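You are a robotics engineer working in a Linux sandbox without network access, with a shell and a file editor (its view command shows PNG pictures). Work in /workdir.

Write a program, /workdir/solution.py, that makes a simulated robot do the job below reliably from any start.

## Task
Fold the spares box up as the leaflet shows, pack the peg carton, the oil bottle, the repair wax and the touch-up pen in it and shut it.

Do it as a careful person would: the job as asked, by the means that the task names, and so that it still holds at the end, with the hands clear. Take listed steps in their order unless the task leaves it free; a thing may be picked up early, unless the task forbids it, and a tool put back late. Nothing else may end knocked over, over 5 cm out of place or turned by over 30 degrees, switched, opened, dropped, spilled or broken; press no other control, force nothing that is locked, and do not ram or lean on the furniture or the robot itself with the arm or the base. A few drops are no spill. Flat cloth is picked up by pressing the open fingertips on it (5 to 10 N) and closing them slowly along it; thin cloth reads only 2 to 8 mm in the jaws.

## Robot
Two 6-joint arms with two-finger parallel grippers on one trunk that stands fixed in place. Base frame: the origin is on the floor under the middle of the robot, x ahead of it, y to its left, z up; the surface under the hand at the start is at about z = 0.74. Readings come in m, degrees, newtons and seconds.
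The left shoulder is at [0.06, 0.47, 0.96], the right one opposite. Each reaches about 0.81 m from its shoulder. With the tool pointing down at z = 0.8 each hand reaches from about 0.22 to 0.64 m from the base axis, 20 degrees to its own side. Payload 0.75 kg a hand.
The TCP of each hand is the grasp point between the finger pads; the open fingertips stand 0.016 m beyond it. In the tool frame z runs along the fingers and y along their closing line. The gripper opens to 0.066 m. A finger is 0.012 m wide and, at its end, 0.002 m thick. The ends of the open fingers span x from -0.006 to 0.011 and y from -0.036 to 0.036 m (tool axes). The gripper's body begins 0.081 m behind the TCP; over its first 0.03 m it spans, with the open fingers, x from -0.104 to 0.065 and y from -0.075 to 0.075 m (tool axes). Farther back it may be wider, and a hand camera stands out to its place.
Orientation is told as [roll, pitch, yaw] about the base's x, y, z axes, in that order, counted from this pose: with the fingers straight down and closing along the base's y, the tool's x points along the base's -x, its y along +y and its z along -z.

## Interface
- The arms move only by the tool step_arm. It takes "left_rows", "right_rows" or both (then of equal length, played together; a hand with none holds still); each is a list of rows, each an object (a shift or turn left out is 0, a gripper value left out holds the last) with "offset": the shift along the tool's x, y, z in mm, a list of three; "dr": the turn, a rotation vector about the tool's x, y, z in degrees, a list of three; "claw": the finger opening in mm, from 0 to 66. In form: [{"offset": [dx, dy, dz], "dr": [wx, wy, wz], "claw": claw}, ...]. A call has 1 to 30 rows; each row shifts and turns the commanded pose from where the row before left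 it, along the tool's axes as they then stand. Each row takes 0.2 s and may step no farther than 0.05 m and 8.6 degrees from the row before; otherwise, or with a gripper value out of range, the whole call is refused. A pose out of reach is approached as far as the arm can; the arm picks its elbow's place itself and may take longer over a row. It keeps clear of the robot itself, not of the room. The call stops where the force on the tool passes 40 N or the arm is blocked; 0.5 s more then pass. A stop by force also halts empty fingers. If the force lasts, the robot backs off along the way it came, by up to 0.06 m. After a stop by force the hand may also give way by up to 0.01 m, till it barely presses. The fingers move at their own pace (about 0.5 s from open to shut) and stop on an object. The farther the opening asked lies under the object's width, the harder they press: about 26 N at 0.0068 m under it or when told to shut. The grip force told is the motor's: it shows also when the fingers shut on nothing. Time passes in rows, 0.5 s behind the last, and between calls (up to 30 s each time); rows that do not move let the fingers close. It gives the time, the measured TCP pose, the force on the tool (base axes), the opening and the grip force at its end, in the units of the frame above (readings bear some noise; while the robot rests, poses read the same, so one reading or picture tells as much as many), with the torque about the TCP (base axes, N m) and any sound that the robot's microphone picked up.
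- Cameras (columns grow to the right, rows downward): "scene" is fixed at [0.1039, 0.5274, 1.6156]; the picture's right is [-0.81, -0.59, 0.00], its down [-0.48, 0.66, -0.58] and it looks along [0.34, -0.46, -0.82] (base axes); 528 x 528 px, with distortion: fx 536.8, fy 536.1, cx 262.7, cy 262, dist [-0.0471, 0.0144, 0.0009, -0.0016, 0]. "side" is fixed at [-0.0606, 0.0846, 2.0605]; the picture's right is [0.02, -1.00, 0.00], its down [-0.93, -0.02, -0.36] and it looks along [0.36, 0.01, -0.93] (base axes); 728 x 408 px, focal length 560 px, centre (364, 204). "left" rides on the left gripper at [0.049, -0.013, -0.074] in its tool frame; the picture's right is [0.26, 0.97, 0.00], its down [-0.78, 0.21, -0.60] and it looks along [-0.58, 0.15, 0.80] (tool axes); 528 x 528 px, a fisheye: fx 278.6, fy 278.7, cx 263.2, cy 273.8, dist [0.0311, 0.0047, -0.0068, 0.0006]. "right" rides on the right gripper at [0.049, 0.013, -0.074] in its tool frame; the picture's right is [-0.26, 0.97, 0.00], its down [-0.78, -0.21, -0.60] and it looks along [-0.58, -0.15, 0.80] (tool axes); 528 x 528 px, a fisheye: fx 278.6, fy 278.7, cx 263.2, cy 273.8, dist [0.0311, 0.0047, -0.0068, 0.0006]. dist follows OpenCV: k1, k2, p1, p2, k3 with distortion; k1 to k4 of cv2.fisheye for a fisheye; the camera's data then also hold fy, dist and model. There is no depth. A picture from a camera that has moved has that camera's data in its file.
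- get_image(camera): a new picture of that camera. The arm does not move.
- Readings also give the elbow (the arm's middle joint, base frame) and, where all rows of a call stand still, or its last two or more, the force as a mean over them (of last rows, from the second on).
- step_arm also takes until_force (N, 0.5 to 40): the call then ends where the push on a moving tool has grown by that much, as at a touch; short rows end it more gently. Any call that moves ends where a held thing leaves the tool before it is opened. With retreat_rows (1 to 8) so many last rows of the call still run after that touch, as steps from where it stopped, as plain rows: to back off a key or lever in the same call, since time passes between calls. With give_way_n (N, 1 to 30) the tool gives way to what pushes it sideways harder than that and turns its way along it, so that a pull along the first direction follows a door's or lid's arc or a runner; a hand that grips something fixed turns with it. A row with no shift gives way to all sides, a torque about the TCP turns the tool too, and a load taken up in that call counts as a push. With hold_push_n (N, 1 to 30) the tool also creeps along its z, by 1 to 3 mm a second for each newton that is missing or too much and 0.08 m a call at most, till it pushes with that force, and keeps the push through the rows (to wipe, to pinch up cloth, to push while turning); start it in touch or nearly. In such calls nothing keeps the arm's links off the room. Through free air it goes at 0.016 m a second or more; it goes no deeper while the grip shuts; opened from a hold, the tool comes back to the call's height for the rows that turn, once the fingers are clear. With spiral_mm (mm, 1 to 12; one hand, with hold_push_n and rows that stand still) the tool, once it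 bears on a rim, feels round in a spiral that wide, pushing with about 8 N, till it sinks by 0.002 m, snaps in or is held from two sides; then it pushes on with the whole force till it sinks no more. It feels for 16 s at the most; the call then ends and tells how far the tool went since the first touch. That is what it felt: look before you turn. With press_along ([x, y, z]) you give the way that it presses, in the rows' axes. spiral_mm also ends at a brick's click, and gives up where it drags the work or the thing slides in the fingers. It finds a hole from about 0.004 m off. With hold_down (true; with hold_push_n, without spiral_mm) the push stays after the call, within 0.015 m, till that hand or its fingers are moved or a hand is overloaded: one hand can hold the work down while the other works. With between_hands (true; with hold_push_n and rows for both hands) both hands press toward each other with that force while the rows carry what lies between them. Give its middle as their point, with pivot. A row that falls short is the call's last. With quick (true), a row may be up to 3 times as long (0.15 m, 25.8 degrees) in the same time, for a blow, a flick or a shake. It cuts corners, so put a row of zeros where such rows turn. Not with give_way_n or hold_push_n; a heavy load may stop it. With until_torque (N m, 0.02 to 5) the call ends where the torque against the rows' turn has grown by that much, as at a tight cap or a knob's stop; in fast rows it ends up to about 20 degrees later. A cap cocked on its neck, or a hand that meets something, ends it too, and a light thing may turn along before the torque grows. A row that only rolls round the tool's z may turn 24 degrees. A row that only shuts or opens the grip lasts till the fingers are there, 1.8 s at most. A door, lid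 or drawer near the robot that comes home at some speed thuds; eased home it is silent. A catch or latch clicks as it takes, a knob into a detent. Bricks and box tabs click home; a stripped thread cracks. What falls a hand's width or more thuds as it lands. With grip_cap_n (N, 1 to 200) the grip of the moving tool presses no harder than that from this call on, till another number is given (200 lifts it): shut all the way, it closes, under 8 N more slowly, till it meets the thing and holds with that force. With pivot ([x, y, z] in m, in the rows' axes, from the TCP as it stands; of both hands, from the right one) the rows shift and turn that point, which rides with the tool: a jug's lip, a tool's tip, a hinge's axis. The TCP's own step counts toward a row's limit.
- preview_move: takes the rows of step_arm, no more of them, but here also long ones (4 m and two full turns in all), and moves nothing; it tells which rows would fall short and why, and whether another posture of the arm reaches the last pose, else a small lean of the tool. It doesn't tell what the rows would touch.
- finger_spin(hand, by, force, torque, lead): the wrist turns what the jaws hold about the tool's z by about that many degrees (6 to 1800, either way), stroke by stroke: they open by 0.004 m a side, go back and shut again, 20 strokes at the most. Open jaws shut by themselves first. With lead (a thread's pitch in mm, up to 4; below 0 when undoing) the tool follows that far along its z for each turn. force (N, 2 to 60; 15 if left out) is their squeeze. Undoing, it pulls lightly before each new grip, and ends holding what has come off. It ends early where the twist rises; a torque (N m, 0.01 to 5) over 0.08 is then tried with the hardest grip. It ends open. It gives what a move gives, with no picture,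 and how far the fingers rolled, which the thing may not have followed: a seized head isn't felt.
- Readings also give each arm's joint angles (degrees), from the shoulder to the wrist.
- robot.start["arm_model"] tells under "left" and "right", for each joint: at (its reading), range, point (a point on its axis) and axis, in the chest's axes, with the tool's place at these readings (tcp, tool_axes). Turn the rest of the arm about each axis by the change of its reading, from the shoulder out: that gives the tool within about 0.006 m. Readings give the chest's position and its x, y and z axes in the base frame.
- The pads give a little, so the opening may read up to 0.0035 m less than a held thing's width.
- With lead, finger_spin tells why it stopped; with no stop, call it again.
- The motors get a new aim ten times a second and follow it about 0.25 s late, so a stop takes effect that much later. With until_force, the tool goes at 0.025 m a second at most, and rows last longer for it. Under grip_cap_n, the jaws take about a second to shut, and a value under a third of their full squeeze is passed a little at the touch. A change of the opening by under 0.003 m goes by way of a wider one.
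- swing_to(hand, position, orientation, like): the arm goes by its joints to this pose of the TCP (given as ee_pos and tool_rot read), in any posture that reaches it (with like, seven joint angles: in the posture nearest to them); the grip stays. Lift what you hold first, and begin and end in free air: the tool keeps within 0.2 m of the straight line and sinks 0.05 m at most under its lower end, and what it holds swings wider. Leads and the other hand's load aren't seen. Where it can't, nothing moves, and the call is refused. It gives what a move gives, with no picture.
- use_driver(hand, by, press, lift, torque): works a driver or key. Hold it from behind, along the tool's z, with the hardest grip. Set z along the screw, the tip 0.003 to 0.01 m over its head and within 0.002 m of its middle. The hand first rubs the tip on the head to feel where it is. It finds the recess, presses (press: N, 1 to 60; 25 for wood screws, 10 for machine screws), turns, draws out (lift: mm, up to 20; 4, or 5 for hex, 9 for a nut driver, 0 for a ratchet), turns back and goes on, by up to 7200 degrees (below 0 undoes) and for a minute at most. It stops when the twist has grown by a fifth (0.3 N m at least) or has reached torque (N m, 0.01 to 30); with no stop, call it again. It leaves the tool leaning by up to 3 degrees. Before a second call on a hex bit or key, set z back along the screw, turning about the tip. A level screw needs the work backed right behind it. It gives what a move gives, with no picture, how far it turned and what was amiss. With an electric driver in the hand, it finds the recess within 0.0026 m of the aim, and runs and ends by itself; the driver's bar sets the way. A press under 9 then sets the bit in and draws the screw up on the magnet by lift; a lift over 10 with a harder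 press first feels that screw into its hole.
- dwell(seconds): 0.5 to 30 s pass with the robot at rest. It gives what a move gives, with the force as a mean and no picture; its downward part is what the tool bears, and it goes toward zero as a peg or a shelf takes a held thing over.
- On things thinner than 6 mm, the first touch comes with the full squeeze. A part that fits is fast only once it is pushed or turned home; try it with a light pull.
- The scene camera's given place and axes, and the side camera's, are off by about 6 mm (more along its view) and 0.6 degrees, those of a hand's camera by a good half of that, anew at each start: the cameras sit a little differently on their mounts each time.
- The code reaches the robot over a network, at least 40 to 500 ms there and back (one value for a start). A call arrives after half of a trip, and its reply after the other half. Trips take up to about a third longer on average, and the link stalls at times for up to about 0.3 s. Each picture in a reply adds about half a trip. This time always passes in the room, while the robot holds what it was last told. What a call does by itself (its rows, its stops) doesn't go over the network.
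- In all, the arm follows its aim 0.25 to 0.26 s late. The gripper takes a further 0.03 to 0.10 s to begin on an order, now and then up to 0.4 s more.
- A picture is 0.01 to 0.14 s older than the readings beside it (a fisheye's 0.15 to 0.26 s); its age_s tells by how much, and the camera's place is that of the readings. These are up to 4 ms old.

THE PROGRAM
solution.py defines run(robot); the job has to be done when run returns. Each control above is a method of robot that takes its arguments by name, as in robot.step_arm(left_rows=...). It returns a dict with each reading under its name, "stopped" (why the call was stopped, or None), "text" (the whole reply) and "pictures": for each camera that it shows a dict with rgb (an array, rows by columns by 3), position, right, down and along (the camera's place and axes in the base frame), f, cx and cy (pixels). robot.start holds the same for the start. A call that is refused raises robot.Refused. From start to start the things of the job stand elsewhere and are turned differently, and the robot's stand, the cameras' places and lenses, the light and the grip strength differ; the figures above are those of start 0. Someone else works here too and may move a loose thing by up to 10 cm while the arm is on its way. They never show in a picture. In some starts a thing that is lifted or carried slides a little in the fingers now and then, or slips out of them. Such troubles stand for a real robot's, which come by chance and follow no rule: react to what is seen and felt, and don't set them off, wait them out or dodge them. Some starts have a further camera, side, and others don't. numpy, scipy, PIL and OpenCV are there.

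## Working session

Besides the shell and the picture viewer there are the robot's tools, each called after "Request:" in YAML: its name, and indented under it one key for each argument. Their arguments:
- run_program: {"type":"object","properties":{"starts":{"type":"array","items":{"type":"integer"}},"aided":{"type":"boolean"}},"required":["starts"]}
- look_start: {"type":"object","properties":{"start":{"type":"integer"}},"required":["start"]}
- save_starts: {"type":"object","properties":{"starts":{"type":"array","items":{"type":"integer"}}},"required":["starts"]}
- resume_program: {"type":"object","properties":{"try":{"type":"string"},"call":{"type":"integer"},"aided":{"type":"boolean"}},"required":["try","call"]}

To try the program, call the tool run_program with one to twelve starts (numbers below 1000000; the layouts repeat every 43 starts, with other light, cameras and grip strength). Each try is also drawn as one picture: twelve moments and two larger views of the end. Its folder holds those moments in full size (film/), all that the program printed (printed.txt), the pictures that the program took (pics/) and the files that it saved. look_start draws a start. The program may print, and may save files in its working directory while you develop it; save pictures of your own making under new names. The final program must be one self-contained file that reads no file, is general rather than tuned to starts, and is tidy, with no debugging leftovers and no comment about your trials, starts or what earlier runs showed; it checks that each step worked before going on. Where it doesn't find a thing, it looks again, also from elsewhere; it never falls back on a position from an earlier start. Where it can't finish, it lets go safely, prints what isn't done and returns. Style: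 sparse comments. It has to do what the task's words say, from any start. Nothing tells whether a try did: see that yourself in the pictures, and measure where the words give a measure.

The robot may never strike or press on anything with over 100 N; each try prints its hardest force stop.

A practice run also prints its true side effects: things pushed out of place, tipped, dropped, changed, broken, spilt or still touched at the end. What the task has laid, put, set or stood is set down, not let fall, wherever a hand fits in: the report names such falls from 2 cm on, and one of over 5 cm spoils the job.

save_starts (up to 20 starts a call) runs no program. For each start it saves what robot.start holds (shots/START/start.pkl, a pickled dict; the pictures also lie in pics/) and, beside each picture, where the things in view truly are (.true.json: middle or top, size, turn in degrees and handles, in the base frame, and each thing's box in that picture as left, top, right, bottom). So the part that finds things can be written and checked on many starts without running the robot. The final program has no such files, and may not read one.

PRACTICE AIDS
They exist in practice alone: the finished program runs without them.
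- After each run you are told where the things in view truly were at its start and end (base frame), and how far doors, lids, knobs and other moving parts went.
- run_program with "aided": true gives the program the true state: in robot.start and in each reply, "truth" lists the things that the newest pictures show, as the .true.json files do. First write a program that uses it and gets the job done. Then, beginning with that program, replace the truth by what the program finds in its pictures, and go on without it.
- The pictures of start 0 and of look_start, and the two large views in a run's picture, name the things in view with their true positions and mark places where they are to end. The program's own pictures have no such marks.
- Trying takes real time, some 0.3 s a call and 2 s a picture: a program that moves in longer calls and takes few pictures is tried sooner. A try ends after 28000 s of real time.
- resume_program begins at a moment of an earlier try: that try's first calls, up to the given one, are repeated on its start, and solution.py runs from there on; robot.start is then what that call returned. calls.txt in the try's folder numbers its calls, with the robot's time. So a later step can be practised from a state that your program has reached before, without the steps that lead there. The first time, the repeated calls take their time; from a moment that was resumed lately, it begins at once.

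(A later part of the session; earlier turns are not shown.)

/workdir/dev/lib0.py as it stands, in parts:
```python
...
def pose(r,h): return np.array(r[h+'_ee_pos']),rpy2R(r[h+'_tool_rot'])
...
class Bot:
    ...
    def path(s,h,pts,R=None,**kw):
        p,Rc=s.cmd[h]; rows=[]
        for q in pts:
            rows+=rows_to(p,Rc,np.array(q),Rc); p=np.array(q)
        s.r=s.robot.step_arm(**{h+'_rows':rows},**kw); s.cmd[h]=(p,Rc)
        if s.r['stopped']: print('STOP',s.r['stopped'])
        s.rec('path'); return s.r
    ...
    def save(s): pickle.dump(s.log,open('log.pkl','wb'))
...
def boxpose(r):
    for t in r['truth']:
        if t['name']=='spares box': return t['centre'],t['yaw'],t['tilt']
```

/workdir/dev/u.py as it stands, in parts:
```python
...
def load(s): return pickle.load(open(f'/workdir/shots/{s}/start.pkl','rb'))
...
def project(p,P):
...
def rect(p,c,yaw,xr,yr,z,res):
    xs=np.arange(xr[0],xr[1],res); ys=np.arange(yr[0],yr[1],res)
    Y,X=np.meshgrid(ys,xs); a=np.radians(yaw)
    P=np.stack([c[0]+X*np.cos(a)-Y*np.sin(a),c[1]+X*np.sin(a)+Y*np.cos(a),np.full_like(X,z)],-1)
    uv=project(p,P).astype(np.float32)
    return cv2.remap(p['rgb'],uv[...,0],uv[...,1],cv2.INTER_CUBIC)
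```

Request:
run_program:
  starts: [0,9,11,16]
  aided: true

```text
start 0: the program ran to its end; ended at 143 s after 98 calls; force stops 0; side effects: none; picture: runs/003_start0/film.png
truly, at the start (base frame, m): spares box middle [0.433, 0.044, 0.741], turned 166.0 degrees; peg carton middle [0.334, 0.289, 0.753], turned -97.0 degrees; spares box inside top [0.433, 0.042, 0.743], turned 166.0 degrees; oil bottle middle [0.425, 0.281, 0.753], turned -155.0 degrees; repair wax middle [0.241, 0.292, 0.751], turned -103.0 degrees; touch-up pen middle [0.543, 0.294, 0.748], turned 3.0 degrees; screw-in leg middle [0.35, 0.462, 0.789], turned -90.0 degrees; screw-in leg middle [0.35, 0.375, 0.789], turned -90.0 degrees; spares box right back ear middle [0.297, -0.025, 0.741], turned to 0.0 degrees (shut 90.0, open 0.0); spares box right side middle [0.321, 0.072, 0.741], turned to 0.0 degrees (shut 90.0, open 0.0); screw-in leg middle [0.26, 0.462, 0.789], turned -90.0 degrees; screw-in leg middle [0.26, 0.375, 0.789], turned -90.0 degrees; spares box right lid wing middle [0.283, -0.124, 0.741], turned to 0.0 degrees (shut 90.0, open 0.0); spares box back wall middle [0.409, -0.054, 0.741], turned to -0.0 degrees (shut 90.0, open 0.0); orange locking pin middle [0.44, 0.465, 0.759], turned -90.0 degrees; orange locking pin middle [0.44, 0.415, 0.759], turned -90.0 degrees
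truly, at the end (base frame, m): spares box middle [0.433, 0.044, 0.741], turned 166.0 degrees; peg carton middle [0.334, 0.289, 0.753], turned -97.0 degrees; spares box inside top [0.433, 0.042, 0.743], turned 166.0 degrees; oil bottle middle [0.425, 0.281, 0.753], turned -155.0 degrees; repair wax middle [0.241, 0.292, 0.751], turned -103.0 degrees; touch-up pen middle [0.543, 0.294, 0.748], turned 3.0 degrees; spares box front wall middle [0.458, 0.142, 0.741], turned to -0.0 degrees (shut 90.0, open 0.0); spares box wall top middle [0.464, 0.168, 0.741], turned to -0.0 degrees (shut 90.0, open 0.0); spares box left front ear middle [0.57, 0.115, 0.741], turned to -0.0 degrees (shut 90.0, open 0.0); spares box inner wall middle [0.471, 0.194, 0.741], turned to 0.0 degrees (shut 90.0, open 0.0); spares box left side middle [0.546, 0.016, 0.741], turned to 0.0 degrees (shut 90.0, open 0.0); spares box right front ear middle [0.346, 0.171, 0.741], turned to -0.0 degrees (shut 90.0, open 0.0); spares box right side middle [0.321, 0.072, 0.741], turned to 0.0 degrees (shut 90.0, open 0.0); spares box back wall middle [0.409, -0.054, 0.741], turned to -0.0 degrees (shut 90.0, open 0.0); spares box left back ear middle [0.521, -0.081, 0.741], turned to 0.0 degrees (shut 90.0, open 0.0); spares box right back ear middle [0.297, -0.025, 0.741], turned to 0.0 degrees (shut 90.0, open 0.0)
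truly, parts that move: spares box right back ear turns from 90 (shut) to 0 (open) degrees: 0 at the start, 0 to 0 on the way, 0 at the end; spares box right side turns from 90 (shut) to 0 (open) degrees: 0 at the start, 0 to 0 on the way, 0 at the end; spares box right lid wing turns from 90 (shut) to 0 (open) degrees: 0 at the start, 0 to 0 on the way, 0 at the end; spares box back wall turns from 90 (shut) to 0 (open) degrees: -0 at the start, -0 to -0 on the way, -0 at the end; spares box right front ear turns from 90 (shut) to 0 (open) degrees: -0 at the start, -0 to -0 on the way, -0 at the end; spares box lid turns from 90 (shut) to 0 (open) degrees: 0 at the start, 0 to 0 on the way, 0 at the end; spares box front wall turns from 90 (shut) to 0 (open) degrees: -0 at the start, -0 to -0 on the way, -0 at the end; spares box wall top turns from 90 (shut) to 0 (open) degrees: -0 at the start, -0 to -0 on the way, -0 at the end

start 9: the program ran to its end; ended at 132 s after 98 calls; force stops 0; side effects: none; picture: runs/003_start9/film.png
truly, at the start (base frame, m): spares box middle [0.433, -0.134, 0.741], turned -162.0 degrees; peg carton middle [0.593, 0.231, 0.753], turned -137.0 degrees; spares box inside top [0.434, -0.136, 0.743], turned -162.0 degrees; oil bottle middle [0.59, 0.153, 0.753], turned 8.0 degrees; repair wax middle [0.497, 0.138, 0.751], turned 89.0 degrees; touch-up pen middle [0.554, 0.05, 0.748], turned 93.0 degrees; screw-in leg middle [0.36, 0.275, 0.789], turned -90.0 degrees; screw-in leg middle [0.45, 0.275, 0.789], turned -90.0 degrees; screw-in leg middle [0.36, 0.362, 0.789], turned -90.0 degrees; screw-in leg middle [0.45, 0.362, 0.789], turned -90.0 degrees; spares box right front ear middle [0.292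, -0.072, 0.741], turned to -0.0 degrees (shut 90.0, open 0.0); spares box right side middle [0.324, -0.17, 0.741], turned to 0.0 degrees (shut 90.0, open 0.0); spares box front wall middle [0.402, -0.038, 0.741], turned to -0.0 degrees (shut 90.0, open 0.0); orange locking pin middle [0.54, 0.315, 0.759], turned -90.0 degrees; spares box wall top middle [0.394, -0.012, 0.741], turned to -0.0 degrees (shut 90.0, open 0.0); spares box inner wall middle [0.385, 0.013, 0.741], turned to 0.0 degrees (shut 90.0, open 0.0)
truly, at the end (base frame, m): spares box middle [0.433, -0.134, 0.741], turned -162.0 degrees; peg carton middle [0.593, 0.231, 0.753], turned -137.0 degrees; spares box inside top [0.434, -0.136, 0.743], turned -162.0 degrees; oil bottle middle [0.59, 0.153, 0.753], turned 8.0 degrees; repair wax middle [0.497, 0.138, 0.751], turned 89.0 degrees; touch-up pen middle [0.554, 0.05, 0.748], turned 93.0 degrees; spares box left front ear middle [0.512, -0.001, 0.741], turned to -0.0 degrees (shut 90.0, open 0.0); spares box front wall middle [0.402, -0.038, 0.741], turned to -0.0 degrees (shut 90.0, open 0.0); spares box wall top middle [0.394, -0.012, 0.741], turned to -0.0 degrees (shut 90.0, open 0.0); spares box inner wall middle [0.385, 0.013, 0.741], turned to 0.0 degrees (shut 90.0, open 0.0); spares box left side middle [0.543, -0.098, 0.741], turned to 0.0 degrees (shut 90.0, open 0.0); spares box right front ear middle [0.292, -0.072, 0.741], turned to -0.0 degrees (shut 90.0, open 0.0); spares box left back ear middle [0.574, -0.194, 0.741], turned to 0.0 degrees (shut 90.0, open 0.0); spares box right side middle [0.324, -0.17, 0.741], turned to 0.0 degrees (shut 90.0, open 0.0); spares box back wall middle [0.465, -0.23, 0.741], turned to -0.0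 degrees (shut 90.0, open 0.0); spares box right lid wing middle [0.395, -0.356, 0.741], turned to 0.0 degrees (shut 90.0, open 0.0)
truly, parts that move: spares box right front ear turns from 90 (shut) to 0 (open) degrees: -0 at the start, -0 to -0 on the way, -0 at the end; spares box right side turns from 90 (shut) to 0 (open) degrees: 0 at the start, 0 to 0 on the way, 0 at the end; spares box front wall turns from 90 (shut) to 0 (open) degrees: -0 at the start, -0 to -0 on the way, -0 at the end; spares box wall top turns from 90 (shut) to 0 (open) degrees: -0 at the start, -0 to -0 on the way, -0 at the end; spares box inner wall turns from 90 (shut) to 0 (open) degrees: 0 at the start, 0 to 0 on the way, 0 at the end; spares box right back ear turns from 90 (shut) to 0 (open) degrees: 0 at the start, 0 to 0 on the way, 0 at the end; spares box back wall turns from 90 (shut) to 0 (open) degrees: -0 at the start, -0 to -0 on the way, -0 at the end; spares box left side turns from 90 (shut) to 0 (open) degrees: 0 at the start, 0 to 0 on the way, 0 at the end

start 11: the program ran to its end; ended at 116 s after 98 calls; force stops 0; side effects: none; picture: runs/003_start11/film.png
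truly, at the start (base frame, m): spares box middle [0.4, -0.062, 0.741], turned -161.0 degrees; peg carton middle [0.607, 0.251, 0.753], turned -112.0 degrees; spares box inside top [0.401, -0.063, 0.743], turned -161.0 degrees; oil bottle middle [0.509, 0.198, 0.753], turned -31.0 degrees; repair wax middle [0.386, 0.186, 0.751], turned -60.0 degrees; touch-up pen middle [0.589, 0.07, 0.748], turned 142.0 degrees; screw-in leg middle [0.4, 0.325, 0.789], turned -90.0 degrees; screw-in leg middle [0.31, 0.325, 0.789], turned -90.0 degrees; spares box right side middle [0.291, -0.099, 0.741], turned to 0.0 degrees (shut 90.0, open 0.0); spares box inner wall middle [0.349, 0.085, 0.741], turned to 0.0 degrees (shut 90.0, open 0.0); screw-in leg middle [0.4, 0.412, 0.789], turned -90.0 degrees; spares box right back ear middle [0.324, -0.194, 0.741], turned to 0.0 degrees (shut 90.0, open 0.0); spares box back wall middle [0.433, -0.157, 0.741], turned to -0.0 degrees (shut 90.0, open 0.0); spares box right front ear middle [0.257, -0.003, 0.741], turned to -0.0 degrees (shut 90.0, open 0.0); spares box front wall middle [0.367, 0.034, 0.741], turned to -0.0 degrees (shut 90.0, open 0.0); spares box left front ear middle [0.476, 0.073, 0.741], turned to -0.0 degrees (shut 90.0, open 0.0)
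truly, at the end (base frame, m): spares box middle [0.402, -0.062, 0.741], turned -161.0 degrees; peg carton middle [0.607, 0.251, 0.753], turned -112.0 degrees; spares box inside top [0.402, -0.063, 0.743], turned -161.0 degrees; oil bottle middle [0.509, 0.198, 0.753], turned -31.0 degrees; repair wax middle [0.386, 0.186, 0.751], turned -60.0 degrees; touch-up pen middle [0.589, 0.07, 0.748], turned 142.0 degrees; spares box left front ear middle [0.478, 0.073, 0.742], turned to -0.0 degrees (shut 90.0, open 0.0); spares box front wall middle [0.369, 0.034, 0.742], turned to -0.0 degrees (shut 90.0, open 0.0); spares box wall top middle [0.36, 0.059, 0.741], turned to 0.0 degrees (shut 90.0, open 0.0); spares box left side middle [0.511, -0.024, 0.742], turned to 0.1 degrees (shut 90.0, open 0.0); spares box inner wall middle [0.351, 0.085, 0.741], turned to 0.0 degrees (shut 90.0, open 0.0); spares box left back ear middle [0.544, -0.119, 0.742], turned to 0.1 degrees (shut 90.0, open 0.0); spares box right front ear middle [0.259, -0.002, 0.742], turned to -0.0 degrees (shut 90.0, open 0.0); spares box back wall middle [0.435, -0.157, 0.741], turned to 0.0 degrees (shut 90.0, open 0.0); spares box right side middle [0.293, -0.099, 0.742], turned to 0.0 degrees (shut 90.0, open 0.0); screw-in leg middle [0.4, 0.325, 0.789], turned -90.0 degrees
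truly, parts that move: spares box right side turns from 90 (shut) to 0 (open) degrees: 0 at the start, 0 to 0 on the way, 0 at the end; spares box inner wall turns from 90 (shut) to 0 (open) degrees: 0 at the start, 0 to 0 on the way, 0 at the end; spares box right back ear turns from 90 (shut) to 0 (open) degrees: 0 at the start, 0 to 0 on the way, 0 at the end; spares box back wall turns from 90 (shut) to 0 (open) degrees: -0 at the start, -0 to -0 on the way, 0 at the end; spares box right front ear turns from 90 (shut) to 0 (open) degrees: -0 at the start, -0 to -0 on the way, -0 at the end; spares box front wall turns from 90 (shut) to 0 (open) degrees: -0 at the start, -0 to -0 on the way, -0 at the end; spares box left front ear turns from 90 (shut) to 0 (open) degrees: -0 at the start, -0 to -0 on the way, -0 at the end; spares box wall top turns from 90 (shut) to 0 (open) degrees: -0 at the start, -0 to -0 on the way, 0 at the end

start 16: the program ran to its end; ended at 136 s after 98 calls; force stops 0; side effects: none; picture: runs/003_start16/film.png
truly, at the start (base frame, m): spares box middle [0.39, -0.015, 0.741], turned 166.0 degrees; peg carton middle [0.272, 0.236, 0.753], turned 25.0 degrees; spares box inside top [0.39, -0.017, 0.743], turned 166.0 degrees; oil bottle middle [0.418, 0.223, 0.753], turned -143.0 degrees; repair wax middle [0.542, 0.26, 0.751], turned 44.0 degrees; touch-up pen middle [0.552, 0.176, 0.748], turned 179.0 degrees; screw-in leg middle [0.35, 0.325, 0.789], turned -90.0 degrees; screw-in leg middle [0.35, 0.412, 0.789], turned -90.0 degrees; screw-in leg middle [0.26, 0.325, 0.789], turned -90.0 degrees; screw-in leg middle [0.26, 0.412, 0.789], turned -90.0 degrees; orange locking pin middle [0.44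, 0.365, 0.759], turned -90.0 degrees; orange locking pin middle [0.44, 0.415, 0.759], turned -90.0 degrees; orange locking pin middle [0.49, 0.365, 0.759], turned -90.0 degrees; orange locking pin middle [0.49, 0.415, 0.759], turned -90.0 degrees; spares box right back ear middle [0.254, -0.084, 0.741], turned to 0.0 degrees (shut 90.0, open 0.0); spares box right side middle [0.278, 0.013, 0.741], turned to 0.0 degrees (shut 90.0, open 0.0)
truly, at the end (base frame, m): spares box middle [0.39, -0.015, 0.741], turned 166.0 degrees; peg carton middle [0.272, 0.236, 0.753], turned 25.0 degrees; spares box inside top [0.39, -0.017, 0.743], turned 166.0 degrees; oil bottle middle [0.418, 0.223, 0.753], turned -143.0 degrees; repair wax middle [0.542, 0.26, 0.751], turned 44.0 degrees; touch-up pen middle [0.552, 0.176, 0.748], turned 179.0 degrees; spares box front wall middle [0.415, 0.082, 0.741], turned to -0.0 degrees (shut 90.0, open 0.0); spares box wall top middle [0.421, 0.109, 0.741], turned to -0.0 degrees (shut 90.0, open 0.0); spares box inner wall middle [0.428, 0.135, 0.741], turned to 0.0 degrees (shut 90.0, open 0.0); spares box left front ear middle [0.527, 0.056, 0.741], turned to -0.0 degrees (shut 90.0, open 0.0); spares box right front ear middle [0.303, 0.112, 0.741], turned to -0.0 degrees (shut 90.0, open 0.0); spares box left side middle [0.502, -0.044, 0.741], turned to 0.0 degrees (shut 90.0, open 0.0); spares box right side middle [0.278, 0.013, 0.741], turned to 0.0 degrees (shut 90.0, open 0.0); spares box back wall middle [0.365, -0.113, 0.741], turned to -0.0 degrees (shut 90.0, open 0.0); spares box left back ear middle [0.478, -0.141, 0.741], turned to 0.0 degrees (shut 90.0, open 0.0); spares box right back ear middle [0.254, -0.084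, 0.741], turned to 0.0 degrees (shut 90.0, open 0.0)
truly, parts that move: spares box right back ear turns from 90 (shut) to 0 (open) degrees: 0 at the start, 0 to 0 on the way, 0 at the end; spares box right side turns from 90 (shut) to 0 (open) degrees: 0 at the start, 0 to 0 on the way, 0 at the end; spares box front wall turns from 90 (shut) to 0 (open) degrees: -0 at the start, -0 to -0 on the way, -0 at the end; spares box back wall turns from 90 (shut) to 0 (open) degrees: -0 at the start, -0 to -0 on the way, -0 at the end; spares box wall top turns from 90 (shut) to 0 (open) degrees: -0 at the start, -0 to -0 on the way, -0 at the end; spares box left side turns from 90 (shut) to 0 (open) degrees: 0 at the start, 0 to 0 on the way, 0 at the end; spares box right front ear turns from 90 (shut) to 0 (open) degrees: -0 at the start, -0 to -0 on the way, -0 at the end; spares box inner wall turns from 90 (shut) to 0 (open) degrees: 0 at the start, 0 to 0 on the way, 0 at the end
```

```bash
cd /workdir; ls runs runs/003*
```

```text
runs:
002_start0
003_start0
003_start11
003_start16
003_start9

runs/003_start0:
calls.txt
film
film.png
log.pkl
pics
printed.txt
solution.py

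runs/003_start11:
calls.txt
film
film.png
log.pkl
pics
printed.txt
solution.py

runs/003_start16:
calls.txt
film
film.png
log.pkl
pics
printed.txt
solution.py

runs/003_start9:
calls.txt
film
film.png
log.pkl
pics
printed.txt
solution.py
```

```bash
cd /workdir && cat > dev/kin.py <<'E'
import numpy as np
from scipy.spatial.transform import Rotation as Rot
J6=[0,1,3,4,5,6]
def rodr(v):
    t=np.linalg.norm(v)
    if t<1e-12: return np.eye(3)
    k=v/t; K=np.array([[0,-k[2],k[1]],[k[2],0,-k[0]],[-k[1],k[0],0]])
    return np.eye(3)+np.sin(t)*K+(1-np.cos(t))*K@K
class Kin:
    def __init__(s,start,h):
        m=start['arm_model'][h]; c=np.array([0,0,.96])
        s.at=np.radians(np.array(m['at'])[J6]); s.pt=np.array(m['point'])[J6]+c
        s.ax=np.array(m['axis'])[J6]; s.ax/=np.linalg.norm(s.ax,axis=1)[:,None]
        s.tcp=np.array(m['tcp'])+c; s.R=Rot.from_matrix(np.array(m['tool_axes']).T).as_matrix()
    def fk(s,q,full=False):
        R=np.eye(3); t=np.zeros(3); P=[];A=[]
        for i in range(6):
            P.append(R@s.pt[i]+t); A.append(R@s.ax[i])
            Ri=rodr(s.ax[i]*(q[i]-s.at[i])); t=t+R@(s.pt[i]-Ri@s.pt[i]); R=R@Ri
        p=R@s.tcp+t; A=np.array(A); P=np.array(P)
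        J=np.vstack([np.cross(A,p-P).T,A.T])
        if full: return p,R@s.R,J,P,A
        return p,R@s.R,J
    def ik(s,p,R,q):
        q=q.copy()
        for _ in range(20):
            p1,R1,J=s.fk(q); e=np.r_[p-p1,Rot.from_matrix(R@R1.T).as_rotvec()]
            q+=np.linalg.solve(J.T@J+1e-7*np.eye(6),J.T@e)
            if np.abs(e).max()<1e-7: break
        return q
E
cat > /tmp/a.py <<'E'
import sys; sys.path.insert(0,'/workdir/dev')
from u import *; from kin import *; from lib0 import *
np.set_printoptions(precision=2)
for s in [0,9]:
  st=load(s); L=pickle.load(open(f'/workdir/runs/003_start{s}/log.pkl','rb'))
  for h in ['right','left']:
    K=Kin(st,h); E=[];T=[]; qp=K.at
    for i,e in enumerate([e for e in L if e['tag']!='pic']):
        if (h=='right')!=(i<33): continue
        r=e['r']; q=np.radians(np.array(r[h+'_joint angles'])[J6]); p,R,J=K.fk(q)
        qm=K.ik(*pose(r,h),q); qc=K.ik(*e['cmd'][h],q)
        tau=J.T@np.r_[r.get(h+'_mean force',r[h+'_force']),r[h+'_wrist_torque']]
        if s==0 and h=='right' and i<22: print(e['tag'][:2],'fkerr',np.round((p-pose(r,h)[0])*1000,1),'perr',np.round((pose(r,h)[0]-e['cmd'][h][0])*1000,1),'dq',np.degrees(qc-qp).round(0),'err',np.degrees(qm-qc),'tau',tau)
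        qp=qc; E.append(qm-qc); T.append(tau)
    E=np.array(E);T=np.array(T)
    print(s,h,[np.polyfit(E[:,j],T[:,j],1) for j in range(6)],np.array([np.corrcoef(E[:,j],T[:,j])[0,1] for j in range(6)]))
E
python3 /tmp/a.py
```

```text
go fkerr [-0.2  0.3 -0.3] perr [-0.2 -0.8  0.9] dq [ 0.  0. -0. -0.  0.  0.] err [-0.02 -0.01 -0.15  0.    0.38 -0.02] tau [-0.1   0.38  1.08 -0.05  0.86  0.  ]
go fkerr [-0.1  0.1 -0.5] perr [ 0.3 -3.7  3. ] dq [-14.   8.  17.  23. -55. -68.] err [-0.19 -0.86  1.02 -0.15 -0.13  0.39] tau [ 0.49 -0.48  0.58 -0.03  0.59 -0.06]
go fkerr [ 0.2 -0.3 -0.8] perr [-1.5  0.1  2.9] dq [-1.  1. -2.  0.  1. -1.] err [ 0.12 -0.53  0.51  0.03 -0.17  0.3 ] tau [ 0.16  0.17  1.08 -0.07  0.69  0.01]
go fkerr [0.2 0.2 0.1] perr [ 1.2 -0.5  3.7] dq [  4.   9. -34. -14.  54.  36.] err [-0.3  -0.79  0.89  0.52 -0.57 -0.25] tau [ 0.08  0.94  1.52 -0.06  1.34  0.  ]
dw fkerr [-0.1  0.1  0. ] perr [ 1.4 -0.5  3.8] dq [ 0.  0. -0.  0.  0.  0.] err [-0.29 -0.63  0.55  0.43 -0.34 -0.21] tau [-0.04  0.58  1.   -0.03  0.98 -0.04]
go fkerr [ 0.2 -0.1 -0.3] perr [-1.7  0.7 -9.3] dq [ -3. -20.  42. -19. -28. -62.] err [-0.03  1.38 -0.78  0.72  0.54 -0.03] tau [ 0.19  0.27 -0.93  0.06 -0.81  0.02]
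go fkerr [-0.2  0.3  0.6] perr [ 1.5  0.1 -8.9] dq [ 1. -2.  1.  0.  1.  0.] err [-0.35  1.43 -0.89  0.69  0.25 -0.48] tau [-0.21  0.04 -1.06 -0.1  -0.91  0.03]
go fkerr [-0.2  0.4  0.7] perr [-1.7 -4.3  2.6] dq [  2.  34. -65.   0.  26. -34.] err [-0.18 -3.7   6.82  0.17 -3.04  2.24] tau [ 0.25 -0.29  0.2   0.04  0.59 -0.02]
dw fkerr [-0.2  0.1  0.5] perr [-1.6 -4.   2.8] dq [-0.  4. -7.  0.  4. -1.] err [-0.16 -7.3  14.08  0.1  -6.72  2.9 ] tau [-0.11 -0.07  0.28 -0.02  0.55  0.01]
go fkerr [-0.1 -0.   0.2] perr [-4.2 -3.5 -8.2] dq [-13. -42.  81.  35. -41. -18.] err [ 0.02 -0.05  1.74  0.34 -1.13  0.68] tau [-0.42  0.35 -1.    0.01 -0.82  0.01]
go fkerr [ 0.3 -0.1 -0.3] perr [-4.6 -4.4 -8.9] dq [ 1. -2.  3.  0. -2.  0.] err [-0.09 -0.07  2.    0.75 -1.27  0.34] tau [-0.16  0.02 -1.05  0.04 -0.68 -0.06]
go fkerr [ 0.2 -0.2 -0.4] perr [-7.9 -3.   2.5] dq [ 15.   4. -14. -25.   3.  40.] err [ 0.35 -1.85  2.86  0.54 -1.52  1.39] tau [0.24 0.57 1.26 0.1  0.72 0.01]
dw fkerr [ 0.4 -0.2  0.2] perr [-6.9 -3.2  2. ] dq [ 0.  0. -0. -0.  0.  0.] err [ 0.31 -1.69  2.66  0.34 -1.39  1.34] tau [-0.04  0.19  1.03 -0.    0.67 -0.01]
go fkerr [-0.1 -0.  -0.4] perr [-10.1  -0.    4.5] dq [   -6.   761. -1517.     6.   786.    21.] err [   1.05 -732.02 1461.78   -1.56 -736.26   -4.76] tau [ 0.    0.33  0.5  -0.04  0.58 -0.02]
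go fkerr [ 0.4 -0.   0.9] perr [-12.2  -1.2  -9.6] dq [  -1. -723. 1445.   -1. -723.   -4.] err [  0.83  -8.23  17.41  -0.15 -12.08  -1.49] tau [-0.07  0.65  0.31 -0.05 -0.04 -0.  ]
go fkerr [0.1 0.3 0.6] perr [-8.5 -1.6 -9.2] dq [-10. -43.  86.  29. -56.   2.] err [ 0.29 -1.53  5.06  2.69 -4.72 -5.69] tau [-0.23  0.45 -0.77  0.07 -0.7  -0.  ]
dw fkerr [0.  0.2 0.2] perr [-9.3 -1.8 -9.6] dq [ 0.  0. -0. -0.  0.  0.] err [ 0.28 -1.65  5.43  2.99 -4.97 -5.73] tau [-0.47  0.11 -1.    0.07 -0.72  0.01]
go fkerr [ 0.1 -0.3 -0.3] perr [-7.  -1.6  0.5] dq [ 0.  3. -1. -7.  0. 30.] err [-0.09 -2.89  5.69  3.34 -5.44 -6.09] tau [-0.11  0.21  1.14 -0.25  0.62  0.01]
go fkerr [ 0.1 -0.2 -0.3] perr [-7.2 -0.9 -9.8] dq [ 1. -1.  1. -0.  0.  1.] err [ 0.05 -1.55  5.41  3.26 -5.75 -5.98] tau [-0.28  0.77 -0.5   0.03 -0.66  0.01]
go fkerr [-0.  -0.1 -0.8] perr [-10.6   1.5   2.8] dq [ -3.   7.  -4.   4. -17. -52.] err [ 0.24 -2.47  5.35  6.15 -4.54 -7.94] tau [-0.16 -0.24  0.59 -0.15  0.42 -0.03]
dw fkerr [-0.1  0.2  0. ] perr [-9.8  1.7  2.8] dq [ 0. -0.  0. -0. -0.  0.] err [ 0.17 -2.36  5.2   6.33 -4.5  -8.06] tau [ 0.31 -0.05  0.73 -0.03  0.54  0.01]
go fkerr [-0.1  0.4  0.7] perr [-12.9  -2.3   2.4] dq [ 11.   3. -16.  -1.  22.  10.] err [ 0.66 -4.35  8.11  2.64 -6.5  -5.74] tau [ 1.02  0.16  1.11  0.07  0.86 -0.  ]
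0 right [array([10.62, -0.  ]), array([-0.01,  0.23]), array([0.01, 0.36]), array([-0.03, -0.01]), array([-0.02,  0.27]), array([ 0.02, -0.  ])] [ 0.23 -0.05  0.03 -0.02 -0.08  0.07]
0 left [array([0.17, 0.  ]), array([0.04, 0.16]), array([ 0.  , -0.09]), array([ 0.02, -0.  ]), array([-0.02, -0.11]), array([ 0., -0.])] [ 0.02  0.14  0.01  0.06 -0.06  0.04]
9 right [array([23.97, -0.12]), array([9.59, 0.13]), array([67.2 , -0.05]), array([-4.09,  0.  ]), array([-35.54,   0.04]), array([1.3 , 0.01])] [ 0.25  0.32  0.7  -0.31 -0.38  0.26]
9 left [array([-0.  ,  0.01]), array([-0.  ,  0.15]), array([0., 0.]), array([ 0.  , -0.02]), array([-0., -0.]), array([-0.  , -0.01])] [-0.39 -0.13  0.13  0.11 -0.1  -0.09]
```

```bash
cd /workdir && cat > /tmp/a.py <<'E'
import sys; sys.path.insert(0,'/workdir/dev')
from u import *; from kin import *; from lib0 import *
np.set_printoptions(precision=2)
s=9;h='right'
st=load(s); L=pickle.load(open(f'/workdir/runs/003_start{s}/log.pkl','rb'))
K=Kin(st,h); qp=K.at
for i,e in enumerate([e for e in L if e['tag']!='pic'][:33]):
        r=e['r']; q=np.radians(np.array(r[h+'_joint angles'])[J6]); p,R,J=K.fk(q)
        qm=K.ik(*pose(r,h),q); qc=K.ik(*e['cmd'][h],q)
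        F=np.array(r.get(h+'_mean force',r[h+'_force'])); u=p-K.pt[1]; u[2]=0; u/=np.linalg.norm(u); v=np.cross([0,0,1],u)
        print(e['tag'][:2],'pe',np.round((pose(r,h)[0]-e['cmd'][h][0])*1000).astype(int),'dq',np.degrees(qc-qp).round(0).astype(int),'err',np.degrees(qm-qc).round(1),'F',np.array([F@u,F@v,F[2]]).round(1),[k for k in r if k not in st and 'allow' not in k and k!='truth' and 'mean' not in k])
        qp=qc
L=pickle.load(open(f'/workdir/runs/003_start0/log.pkl','rb'))
seen=set()
for e in L:
    for k,v in e['r'].items():
        if k not in st and k not in seen and k!='truth': seen.add(k); print(k,v)
E
python3 /tmp/a.py
```

```text
go pe [-1 -1  0] dq [0 0 0 0 0 0] err [ 0.  -0.   0.   0.   0.2  0. ] F [-2.7 -0.2 -1.9] []
go pe [1 3 7] dq [-17   8  38  51 -66 -99] err [ 0.2 -0.6 -0.5 -0.9  0.4  0.7] F [ 1.1 -0.2  0.6] []
go pe [-3  1  3] dq [-1  1 -2 -1  1  1] err [ 0.3 -0.6  0.3 -0.3  0.2  0.5] F [-2.4  0.3  0.7] []
go pe [ 0 -2 -4] dq [  7  -3 -13 -40  37  60] err [-0.2  0.3  0.2  0.  -0.1 -0.4] F [-2.1 -0.1 -1.2] []
dw pe [ 0 -2 -3] dq [0 0 0 0 0 0] err [-0.2  0.3  0.2  0.  -0.1 -0.3] F [-1.4  0.4 -1. ] []
go pe [-1  2 -5] dq [ -7  -9  18 -19 -21 -59] err [ 0.2  0.9 -0.5  0.6  0.3  0. ] F [ 2.9 -0.2 -0.9] []
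go pe [ 1  1 -5] dq [ 1 -2  1  0  2  0] err [-0.1  1.  -0.5  0.5 -0.  -0.2] F [ 2.5  0.4 -1. ] []
go pe [-1  0  2] dq [  5  14 -23   0   5 -27] err [ 0.1 -0.3  0.   0.1  0.2  0.3] F [-3.  -0.7 -0.1] []
dw pe [0 1 2] dq [0 0 0 0 0 0] err [ 0.  -0.1 -0.2  0.3  0.3 -0.1] F [-3.7 -0.   0. ] []
go pe [ 1  1 -6] dq [-21 -13  22  40   0 -37] err [-0.   1.  -0.3  0.4 -0.1 -0.6] F [ 2.9 -0.6 -1.5] []
go pe [ 1  0 -4] dq [ 1 -2  3  1 -1  0] err [-0.4  1.  -0.4  0.7  0.4 -0.8] F [ 3.4 -0.6 -0.8] []
go pe [ -5  -2 -10] dq [ 20  -5  -1 -23 -10  45] err [ 0.   0.6  1.   0.7 -0.3 -0.4] F [ 1.  -0.3 -0.9] []
dw pe [-4 -3 -9] dq [0 0 0 0 0 0] err [ 0.   0.6  0.8  0.2 -0.3 -0.1] F [ 0.3 -0.1 -1.8] []
go pe [-3  1  2] dq [ -4  20 -32  -6  39  23] err [ 0.2 -0.8  0.9  0.3 -0.7  0. ] F [-3.2  0.2 -0.6] []
go pe [-3  2  0] dq [-1  0 -1  0  2 -1] err [ 0.2 -0.4  0.6  0.5 -0.4 -0.1] F [-3.4 -0.6 -0.5] []
go pe [ 0  1 -5] dq [-18 -16  31  32 -17  -5] err [ 0.1  1.  -0.4  0.1  0.4 -0.2] F [ 4.  -0.5 -1.6] []
dw pe [-1  1 -5] dq [0 0 0 0 0 0] err [ 0.1  0.9 -0.3  0.2  0.4 -0.2] F [ 3.4 -0.8 -0.7] []
go pe [-2  0  2] dq [ 1  3 -1 -6 -3 30] err [-0.3 -0.5  0.6  0.9  0.2 -0.5] F [-2.1 -0.2  0.9] []
go pe [ 2  1 -4] dq [ 1 -2  1  0  0  1] err [-0.3  0.9 -0.3  0.8 -0.  -0.5] F [ 3.3 -1.4 -1.7] []
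go pe [-5  1  2] dq [ -2   8  -4  12 -16 -58] err [ 0.2 -0.6  0.8  0.6  0.3 -0.4] F [-3.3  0.1  0.8] []
dw pe [-4  2  2] dq [0 0 0 0 0 0] err [ 0.1 -0.6  0.7  0.7  0.2 -0.3] F [-2.6  0.8  0.8] []
go pe [-3  0 -8] dq [14 -5 -4 -7 16 15] err [ 0.1  0.8  0.7  0.5 -0.4 -0.3] F [-0.1 -0.  -1.6] []
go pe [ 1 -1 -2] dq [ 2  0  1  1 -2  0] err [-0.2  0.4 -0.1  0.3  0.2 -0.5] F [ 2.5 -1.2  1.2] []
go pe [-2  2  0] dq [ -3   2  -7 -41   2  66] err [ 0.  -0.2  0.3  0.9 -0.3 -0.3] F [-2.5 -0.3  0. ] []
dw pe [-1  2  0] dq [0 0 0 0 0 0] err [-0.  -0.1  0.1  0.7 -0.2 -0.3] F [-3.  -0.2 -0.1] []
go pe [2 2 5] dq [  7   5   4 -11  -6  -1] err [-0.2 -0.5 -0.5  0.8  0.1 -0.4] F [ 1.6 -0.8  1.4] []
go pe [ 0  0 -2] dq [ 1 -1  2  0 -1  2] err [-0.3  0.3 -0.3  0.7 -0.  -0.7] F [3.3 0.1 0. ] []
go pe [-3 -1  1] dq [-11   4  -5  54  -5 -98] err [ 0.  -0.7  1.1  0.6 -0.5 -0.7] F [-2.3  0.7  0.3] []
dw pe [-3  0  2] dq [0 0 0 0 0 0] err [ 0.  -0.7  0.9  0.6 -0.5 -0.6] F [-2.9  0.5  0.6] []
go pe [ 0  1 -4] dq [  1  -7  24  32 -23  42] err [-0.   0.8 -0.4  0.3  0.4 -0.3] F [ 3.4 -1.7 -1.6] []
go pe [-1  2 -3] dq [ 0 -3  3  0  0  0] err [ 0.1  0.8 -0.3  0.7  0.4 -0.5] F [ 2.8 -2.2 -1.4] []
go pe [-3  4  2] dq [ -3   7 -26 -57  31  23] err [ 0.2 -0.4  0.4  1.1 -0.2 -0.3] F [-3.1 -0.   0.6] []
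dw pe [-2  3  2] dq [0 0 0 0 0 0] err [ 0.2 -0.4  0.2  0.8  0.  -0.3] F [-3.   0.2  0.3] []
left joints allow a turn about the tool's z of [180.0, -160.0]
right joints allow a turn about the tool's z of [180.0, -170.0]
left_mean force [0.56, 0.01, -0.87]
right_mean force [-2.24, -3.8, -0.14]
right hand out of reach, approached as far as the arm can row 4 (row 4: joint 2 at its end (1 is at the shoulder); short by 0.006 m and 1.0 degrees)
left hand out of reach, approached as far as the arm can row 2 (row 2: the arm is stretched; short by 0.003 m and 3.0 degrees)
```

```bash
cd /workdir && cat > dev/fit0.py <<'E'
from u import *; from kin import *; from lib0 import *
from scipy.optimize import least_squares
from scipy.ndimage import map_coordinates
half=[(85.5,-176),(88.5,-131.4),(88.5,-124.8),(91.5,-124.8),(93.5,-124.8),(93.5,-131.7),(128,-131.7),(137.5,-113),(137.5,-73.3),(139.8,-73.3),(139.8,73.3),(137.5,73.3),(137.5,109),(128,126.8),(93.5,126.8),(87.7,128),(103,137),(116,151),(127,172),(127,244),(87.7,258),(87.7,268),(80,268),(71,307)]
OUT=np.array(half+[(-x,y) for x,y in half[::-1]])/1000
def samples(poly,step=.004,minlen=.012):
    P=[];N=[];I=[]
    for i,(a,b) in enumerate(zip(poly,np.roll(poly,-1,0))):
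        L=np.linalg.norm(b-a)
        if L<minlen: continue
        n=max(1,int((L-.004)/step)); d=(b-a)/L
        for t in (np.arange(n)+.5)/n: P.append(a+d*(.002+t*(L-.004))); N.append([d[1],-d[0]]); I.append(i)
    return np.array(P),np.array(N),np.array(I)
def moved(p,x,c):
    q=dict(p); R=rodr(x[3:]); q['position']=c+R@(p['position']-c)+x[:3]
    for k in('right','down','along'): q[k]=R@p[k]
    return q
def feat(rgb):
    f=cv2.GaussianBlur(rgb.astype(np.float32),(0,0),.7); return (f[...,0]-f[...,1]),f.sum(2)/3
def fit(p,c,yaw,tcp,out=OUT,x0=None):
    P,N,I=samples(out); a=np.radians(yaw); R=np.array([[np.cos(a),-np.sin(a)],[np.sin(a),np.cos(a)]])
    P=np.c_[P@R.T+c[:2],np.full(len(P),.743)]; N=np.c_[N@R.T,np.zeros(len(N))]
    F,V=feat(p['rgb']); x=np.zeros(6) if x0 is None else x0
    for rad in ([30,30,20,14,8,5,4,4] if x0 is None else [4,4]):
        q=moved(p,x,tcp); P[:,2]=np.where(((q['position']-P)*N).sum(1)>0,.740,.743)
        uv=project(q,P); t=project(q,P+np.cross(N,[0,0,1])*.001)-uv; n=np.c_[t[:,1],-t[:,0]]; n/=np.linalg.norm(n,axis=1)[:,None]
        n*=np.sign(((project(q,P+N*.001)-uv)*n).sum(1))[:,None]
        s=np.arange(-rad-3,rad+3.1,.5); S=uv[:,None]+n[:,None]*s[None,:,None]
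        f=map_coordinates(F,[S[...,1],S[...,0]],order=1,cval=0); v=map_coordinates(V,[S[...,1],S[...,0]],order=1,cval=0)
        g=f[:,4:-8]-f[:,8:-4]; fi=f[:,:-12]/(v[:,:-12]+5); fo=f[:,12:]/(v[:,12:]+5)
        g=np.where((fi>.12)&(fo<-.03)&(v[:,12:]>30)&(v[:,:-12]>45),g,0)
        k=g.argmax(1); ok=g.max(1)>8; ar=np.arange(len(k))
        W=np.stack([f[ar,k+6+j] for j in range(-6,7)],1); w=(W-W[:,-1:])/(W[:,:1]-W[:,-1:]+1e-6)
        d=s[6:-6][k]+(w.sum(1)-6.5)*.5
        tg=(uv+n*d[:,None])[ok]
        if ok.sum()<20: return None
        def res(x): return np.r_[((project(moved(p,x,tcp),P[ok])-tg)*n[ok]).sum(1),x[:3]/.01,x[3:]/.08]
        sol=least_squares(res,x,loss='cauchy',f_scale=max(.5,rad/6),x_scale=[.001]*3+[.01]*3,max_nfev=15); x=sol.x
    r=res(x)[:-6]; sc=((project(q,P+N*.001)-uv)*n).sum(1)[ok]
    return x,r,I[ok],P[ok],-r/sc,np.sqrt(np.diag(np.linalg.inv(sol.jac.T@sol.jac)))
if __name__=='__main__':
    np.set_printoptions(precision=1)
    acc=[];RES={}
    for s in [0,9,11,16]:
        L=pickle.load(open(f'/workdir/runs/003_start{s}/log.pkl','rb'))
        for i,e in enumerate(L):
            if e['tag']!='pic': continue
            c,yaw,_=boxpose(e); h=e['cam']; tcp,Rt=pose(e['r'],h)
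            o=fit(e['pic'],np.array(c),yaw,tcp)
            if o is None: continue
            x,r=o[:2]; RES[s,i]=o
            if s==9: print(s,h,x[:3]*1000,np.degrees(x[3:]),'tool',np.degrees(Rt.T@x[3:]),len(r),np.median(abs(r)).round(2),o[5][:3]*1000)
            if np.median(abs(r))<.5 and len(r)>120:
                im=rect(moved(e['pic'],x,tcp),c,yaw,(-.15,.15),(-.19,.32),.743,.0003).astype(np.float32)
                im[im.sum(2)<150]=np.nan
                if s==9 and len(acc)<14: acc.append(im.astype(np.float16))
    pickle.dump(RES,open('/tmp/res.pkl','wb'))
    im=np.nan_to_num(np.nanmedian(np.array(acc),0)).astype(np.uint8)
    Image.fromarray(im).save('/workdir/v/tmpl.png')
    for x,y in OUT: cv2.circle(im,(int((y+.19)/.0003),int((x+.15)/.0003)),2,(0,0,255),-1)
    Image.fromarray(im).save('/workdir/v/a.png')
E
cd dev && time python3 fit0.py 2>&1 | grep -v Warn
```

```text
  im=np.nan_to_num(np.nanmedian(np.array(acc),0)).astype(np.uint8)
9 right [13.9 -2.4  3. ] [ 3.6  3.9 -6.8] tool [-1.5 -1.9  8.2] 95 0.23 [2.7 3.8 0.7]
9 right [-1.  -0.4 -2.4] [ 3.   2.7 -6.3] tool [-4.4  0.6  6. ] 187 0.25 [0.4 0.5 0.3]
9 right [-1.3  0.5 -5. ] [ 3.6  2.3 -7.3] tool [-2.6 -2.   7.8] 202 0.21 [0.5 0.4 0.4]
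9 right [-2.3  2.7 -4.3] [ 3.   2.9 -6.9] tool [-1.7 -2.2  7.5] 150 0.38 [2.1 1.3 0.4]
9 right [3.8 6.  4.6] [ 3.8  2.7 -6.8] tool [ 1.7 -3.8  7.2] 182 0.26 [0.9 0.3 0.6]
9 right [-1.5  2.4 -3.5] [ 3.7  2.8 -6.9] tool [-0.4 -2.5  7.9] 155 0.27 [1.4 1.7 1.2]
9 right [-1.9  5.2 -1.4] [ 2.9  2.9 -5.9] tool [-4.  -2.8  5.3] 172 0.37 [1.3 0.8 0.5]
9 right [6.  6.7 5.1] [ 3.5  2.6 -6.4] tool [-2.9 -3.9  6. ] 193 0.27 [0.6 0.6 0.9]
9 right [4.9 5.4 1.8] [ 3.6  2.4 -6.5] tool [-4.3 -1.8  6.2] 246 0.38 [0.4 0.5 0.5]
9 right [5.9 2.5 5.8] [ 4.2  2.4 -6.9] tool [-0.3 -3.9  7.5] 147 0.2 [3.1 0.7 1.8]
9 right [5.  3.6 6. ] [ 3.3  3.7 -6.3] tool [-1.9 -4.2  6.6] 115 0.11 [1.7 1.5 1. ]
9 right [ 1.2  1.4 -4.1] [ 3.7  2.7 -6.5] tool [-3.8  1.4  6.8] 157 0.28 [0.9 0.6 0.5]
9 right [-0.6 -2.6 -5.6] [ 3.3  2.3 -7.1] tool [-3.8  1.4  7.1] 176 0.24 [0.5 0.3 0.4]
9 right [6.1 2.6 6.5] [ 3.7  3.4 -6.6] tool [ 0.5 -3.9  7.3] 134 0.16 [1.4 1.1 0.3]
9 right [13.4  0.3  1.3] [ 3.4  2.8 -8. ] tool [-1.  -2.9  8.7] 134 0.16 [3.  3.  0.7]
9 right [ 0.7  3.3 -0.9] [ 3.8  2.1 -6.7] tool [-3.7 -2.2  6.7] 170 0.3 [0.5 0.3 0.4]
9 left [-6.3 -3.9  2. ] [-2.2  0.9  2. ] tool [ 2.2 -0.3 -2.2] 225 0.23 [0.8 0.5 0.4]
9 left [-2.3  3.6  5.2] [-2.3  2.5  2.6] tool [ 0.9 -2.5 -3.3] 175 0.15 [0.9 0.7 0.3]
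9 left [-4.3 -4.8  4.5] [-2.2  1.3  1.9] tool [ 2.   0.7 -2.3] 237 0.31 [1.  0.6 0.4]
9 left [-1.5 -3.5  4.7] [-2.2  1.4  3.1] tool [ 2.1 -0.1 -3.4] 203 0.2 [0.6 0.3 0.4]
9 left [-0.2  3.8  3.1] [-2.9  2.6  2.6] tool [ 0.9 -1.8 -4.2] 172 0.09 [1.6 1.4 0.3]
9 left [-3.   3.6  3.5] [-2.8  2.3  2.1] tool [ 1.7 -1.9 -3.3] 195 0.14 [0.8 0.7 0.2]
9 left [-1.3  1.5  3.2] [-2.7  2.6  2.5] tool [ 2.  -1.8 -3.6] 175 0.12 [1.6 1.3 0.2]
9 left [-2.5  3.1  5. ] [-2.8  2.3  2.6] tool [ 2.  -0.9 -3.8] 151 0.17 [0.8 0.6 0.4]
9 left [4.2 8.2 1.9] [-3.   2.5  3. ] tool [-0.1 -1.3 -4.7] 149 0.12 [1.8 1.  1.1]
9 left [ 1.3 -0.7  1.3] [-3.1  2.2  2.6] tool [ 2.4  1.1 -3.8] 180 0.18 [0.8 1.1 1.3]
9 left [ 0.3  2.8 -3.3] [-3.3  2.2  1.8] tool [ 2.2 -1.  -3.7] 128 0.1 [1.1 1.6 1.9]
9 left [-5.  -3.9  3.5] [-2.6  1.   1.8] tool [ 1.9 -0.8 -2.6] 157 0.25 [0.7 0.7 0.7]
9 left [3.7 3.7 2.5] [-2.1  2.   3.9] tool [-1.  -1.  -4.6] 164 0.16 [0.5 0.2 0.3]
9 left [-4.6 -1.5 -1.1] [-2.9  1.6  1.4] tool [ 2.1  0.2 -2.9] 205 0.25 [1.  1.1 0.4]
9 left [-4.6  1.5 -0.2] [-3.   1.9  1.8] tool [ 2.1  0.5 -3.4] 183 0.15 [0.8 0.8 0.5]
9 left [ 3.6 -1.4  7.2] [-2.1  2.7  2.8] tool [ 2.8  0.  -3.5] 262 0.26 [1.2 0.6 0.7]
real	0m28.019s
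user	0m25.391s
sys	0m4.178s
```

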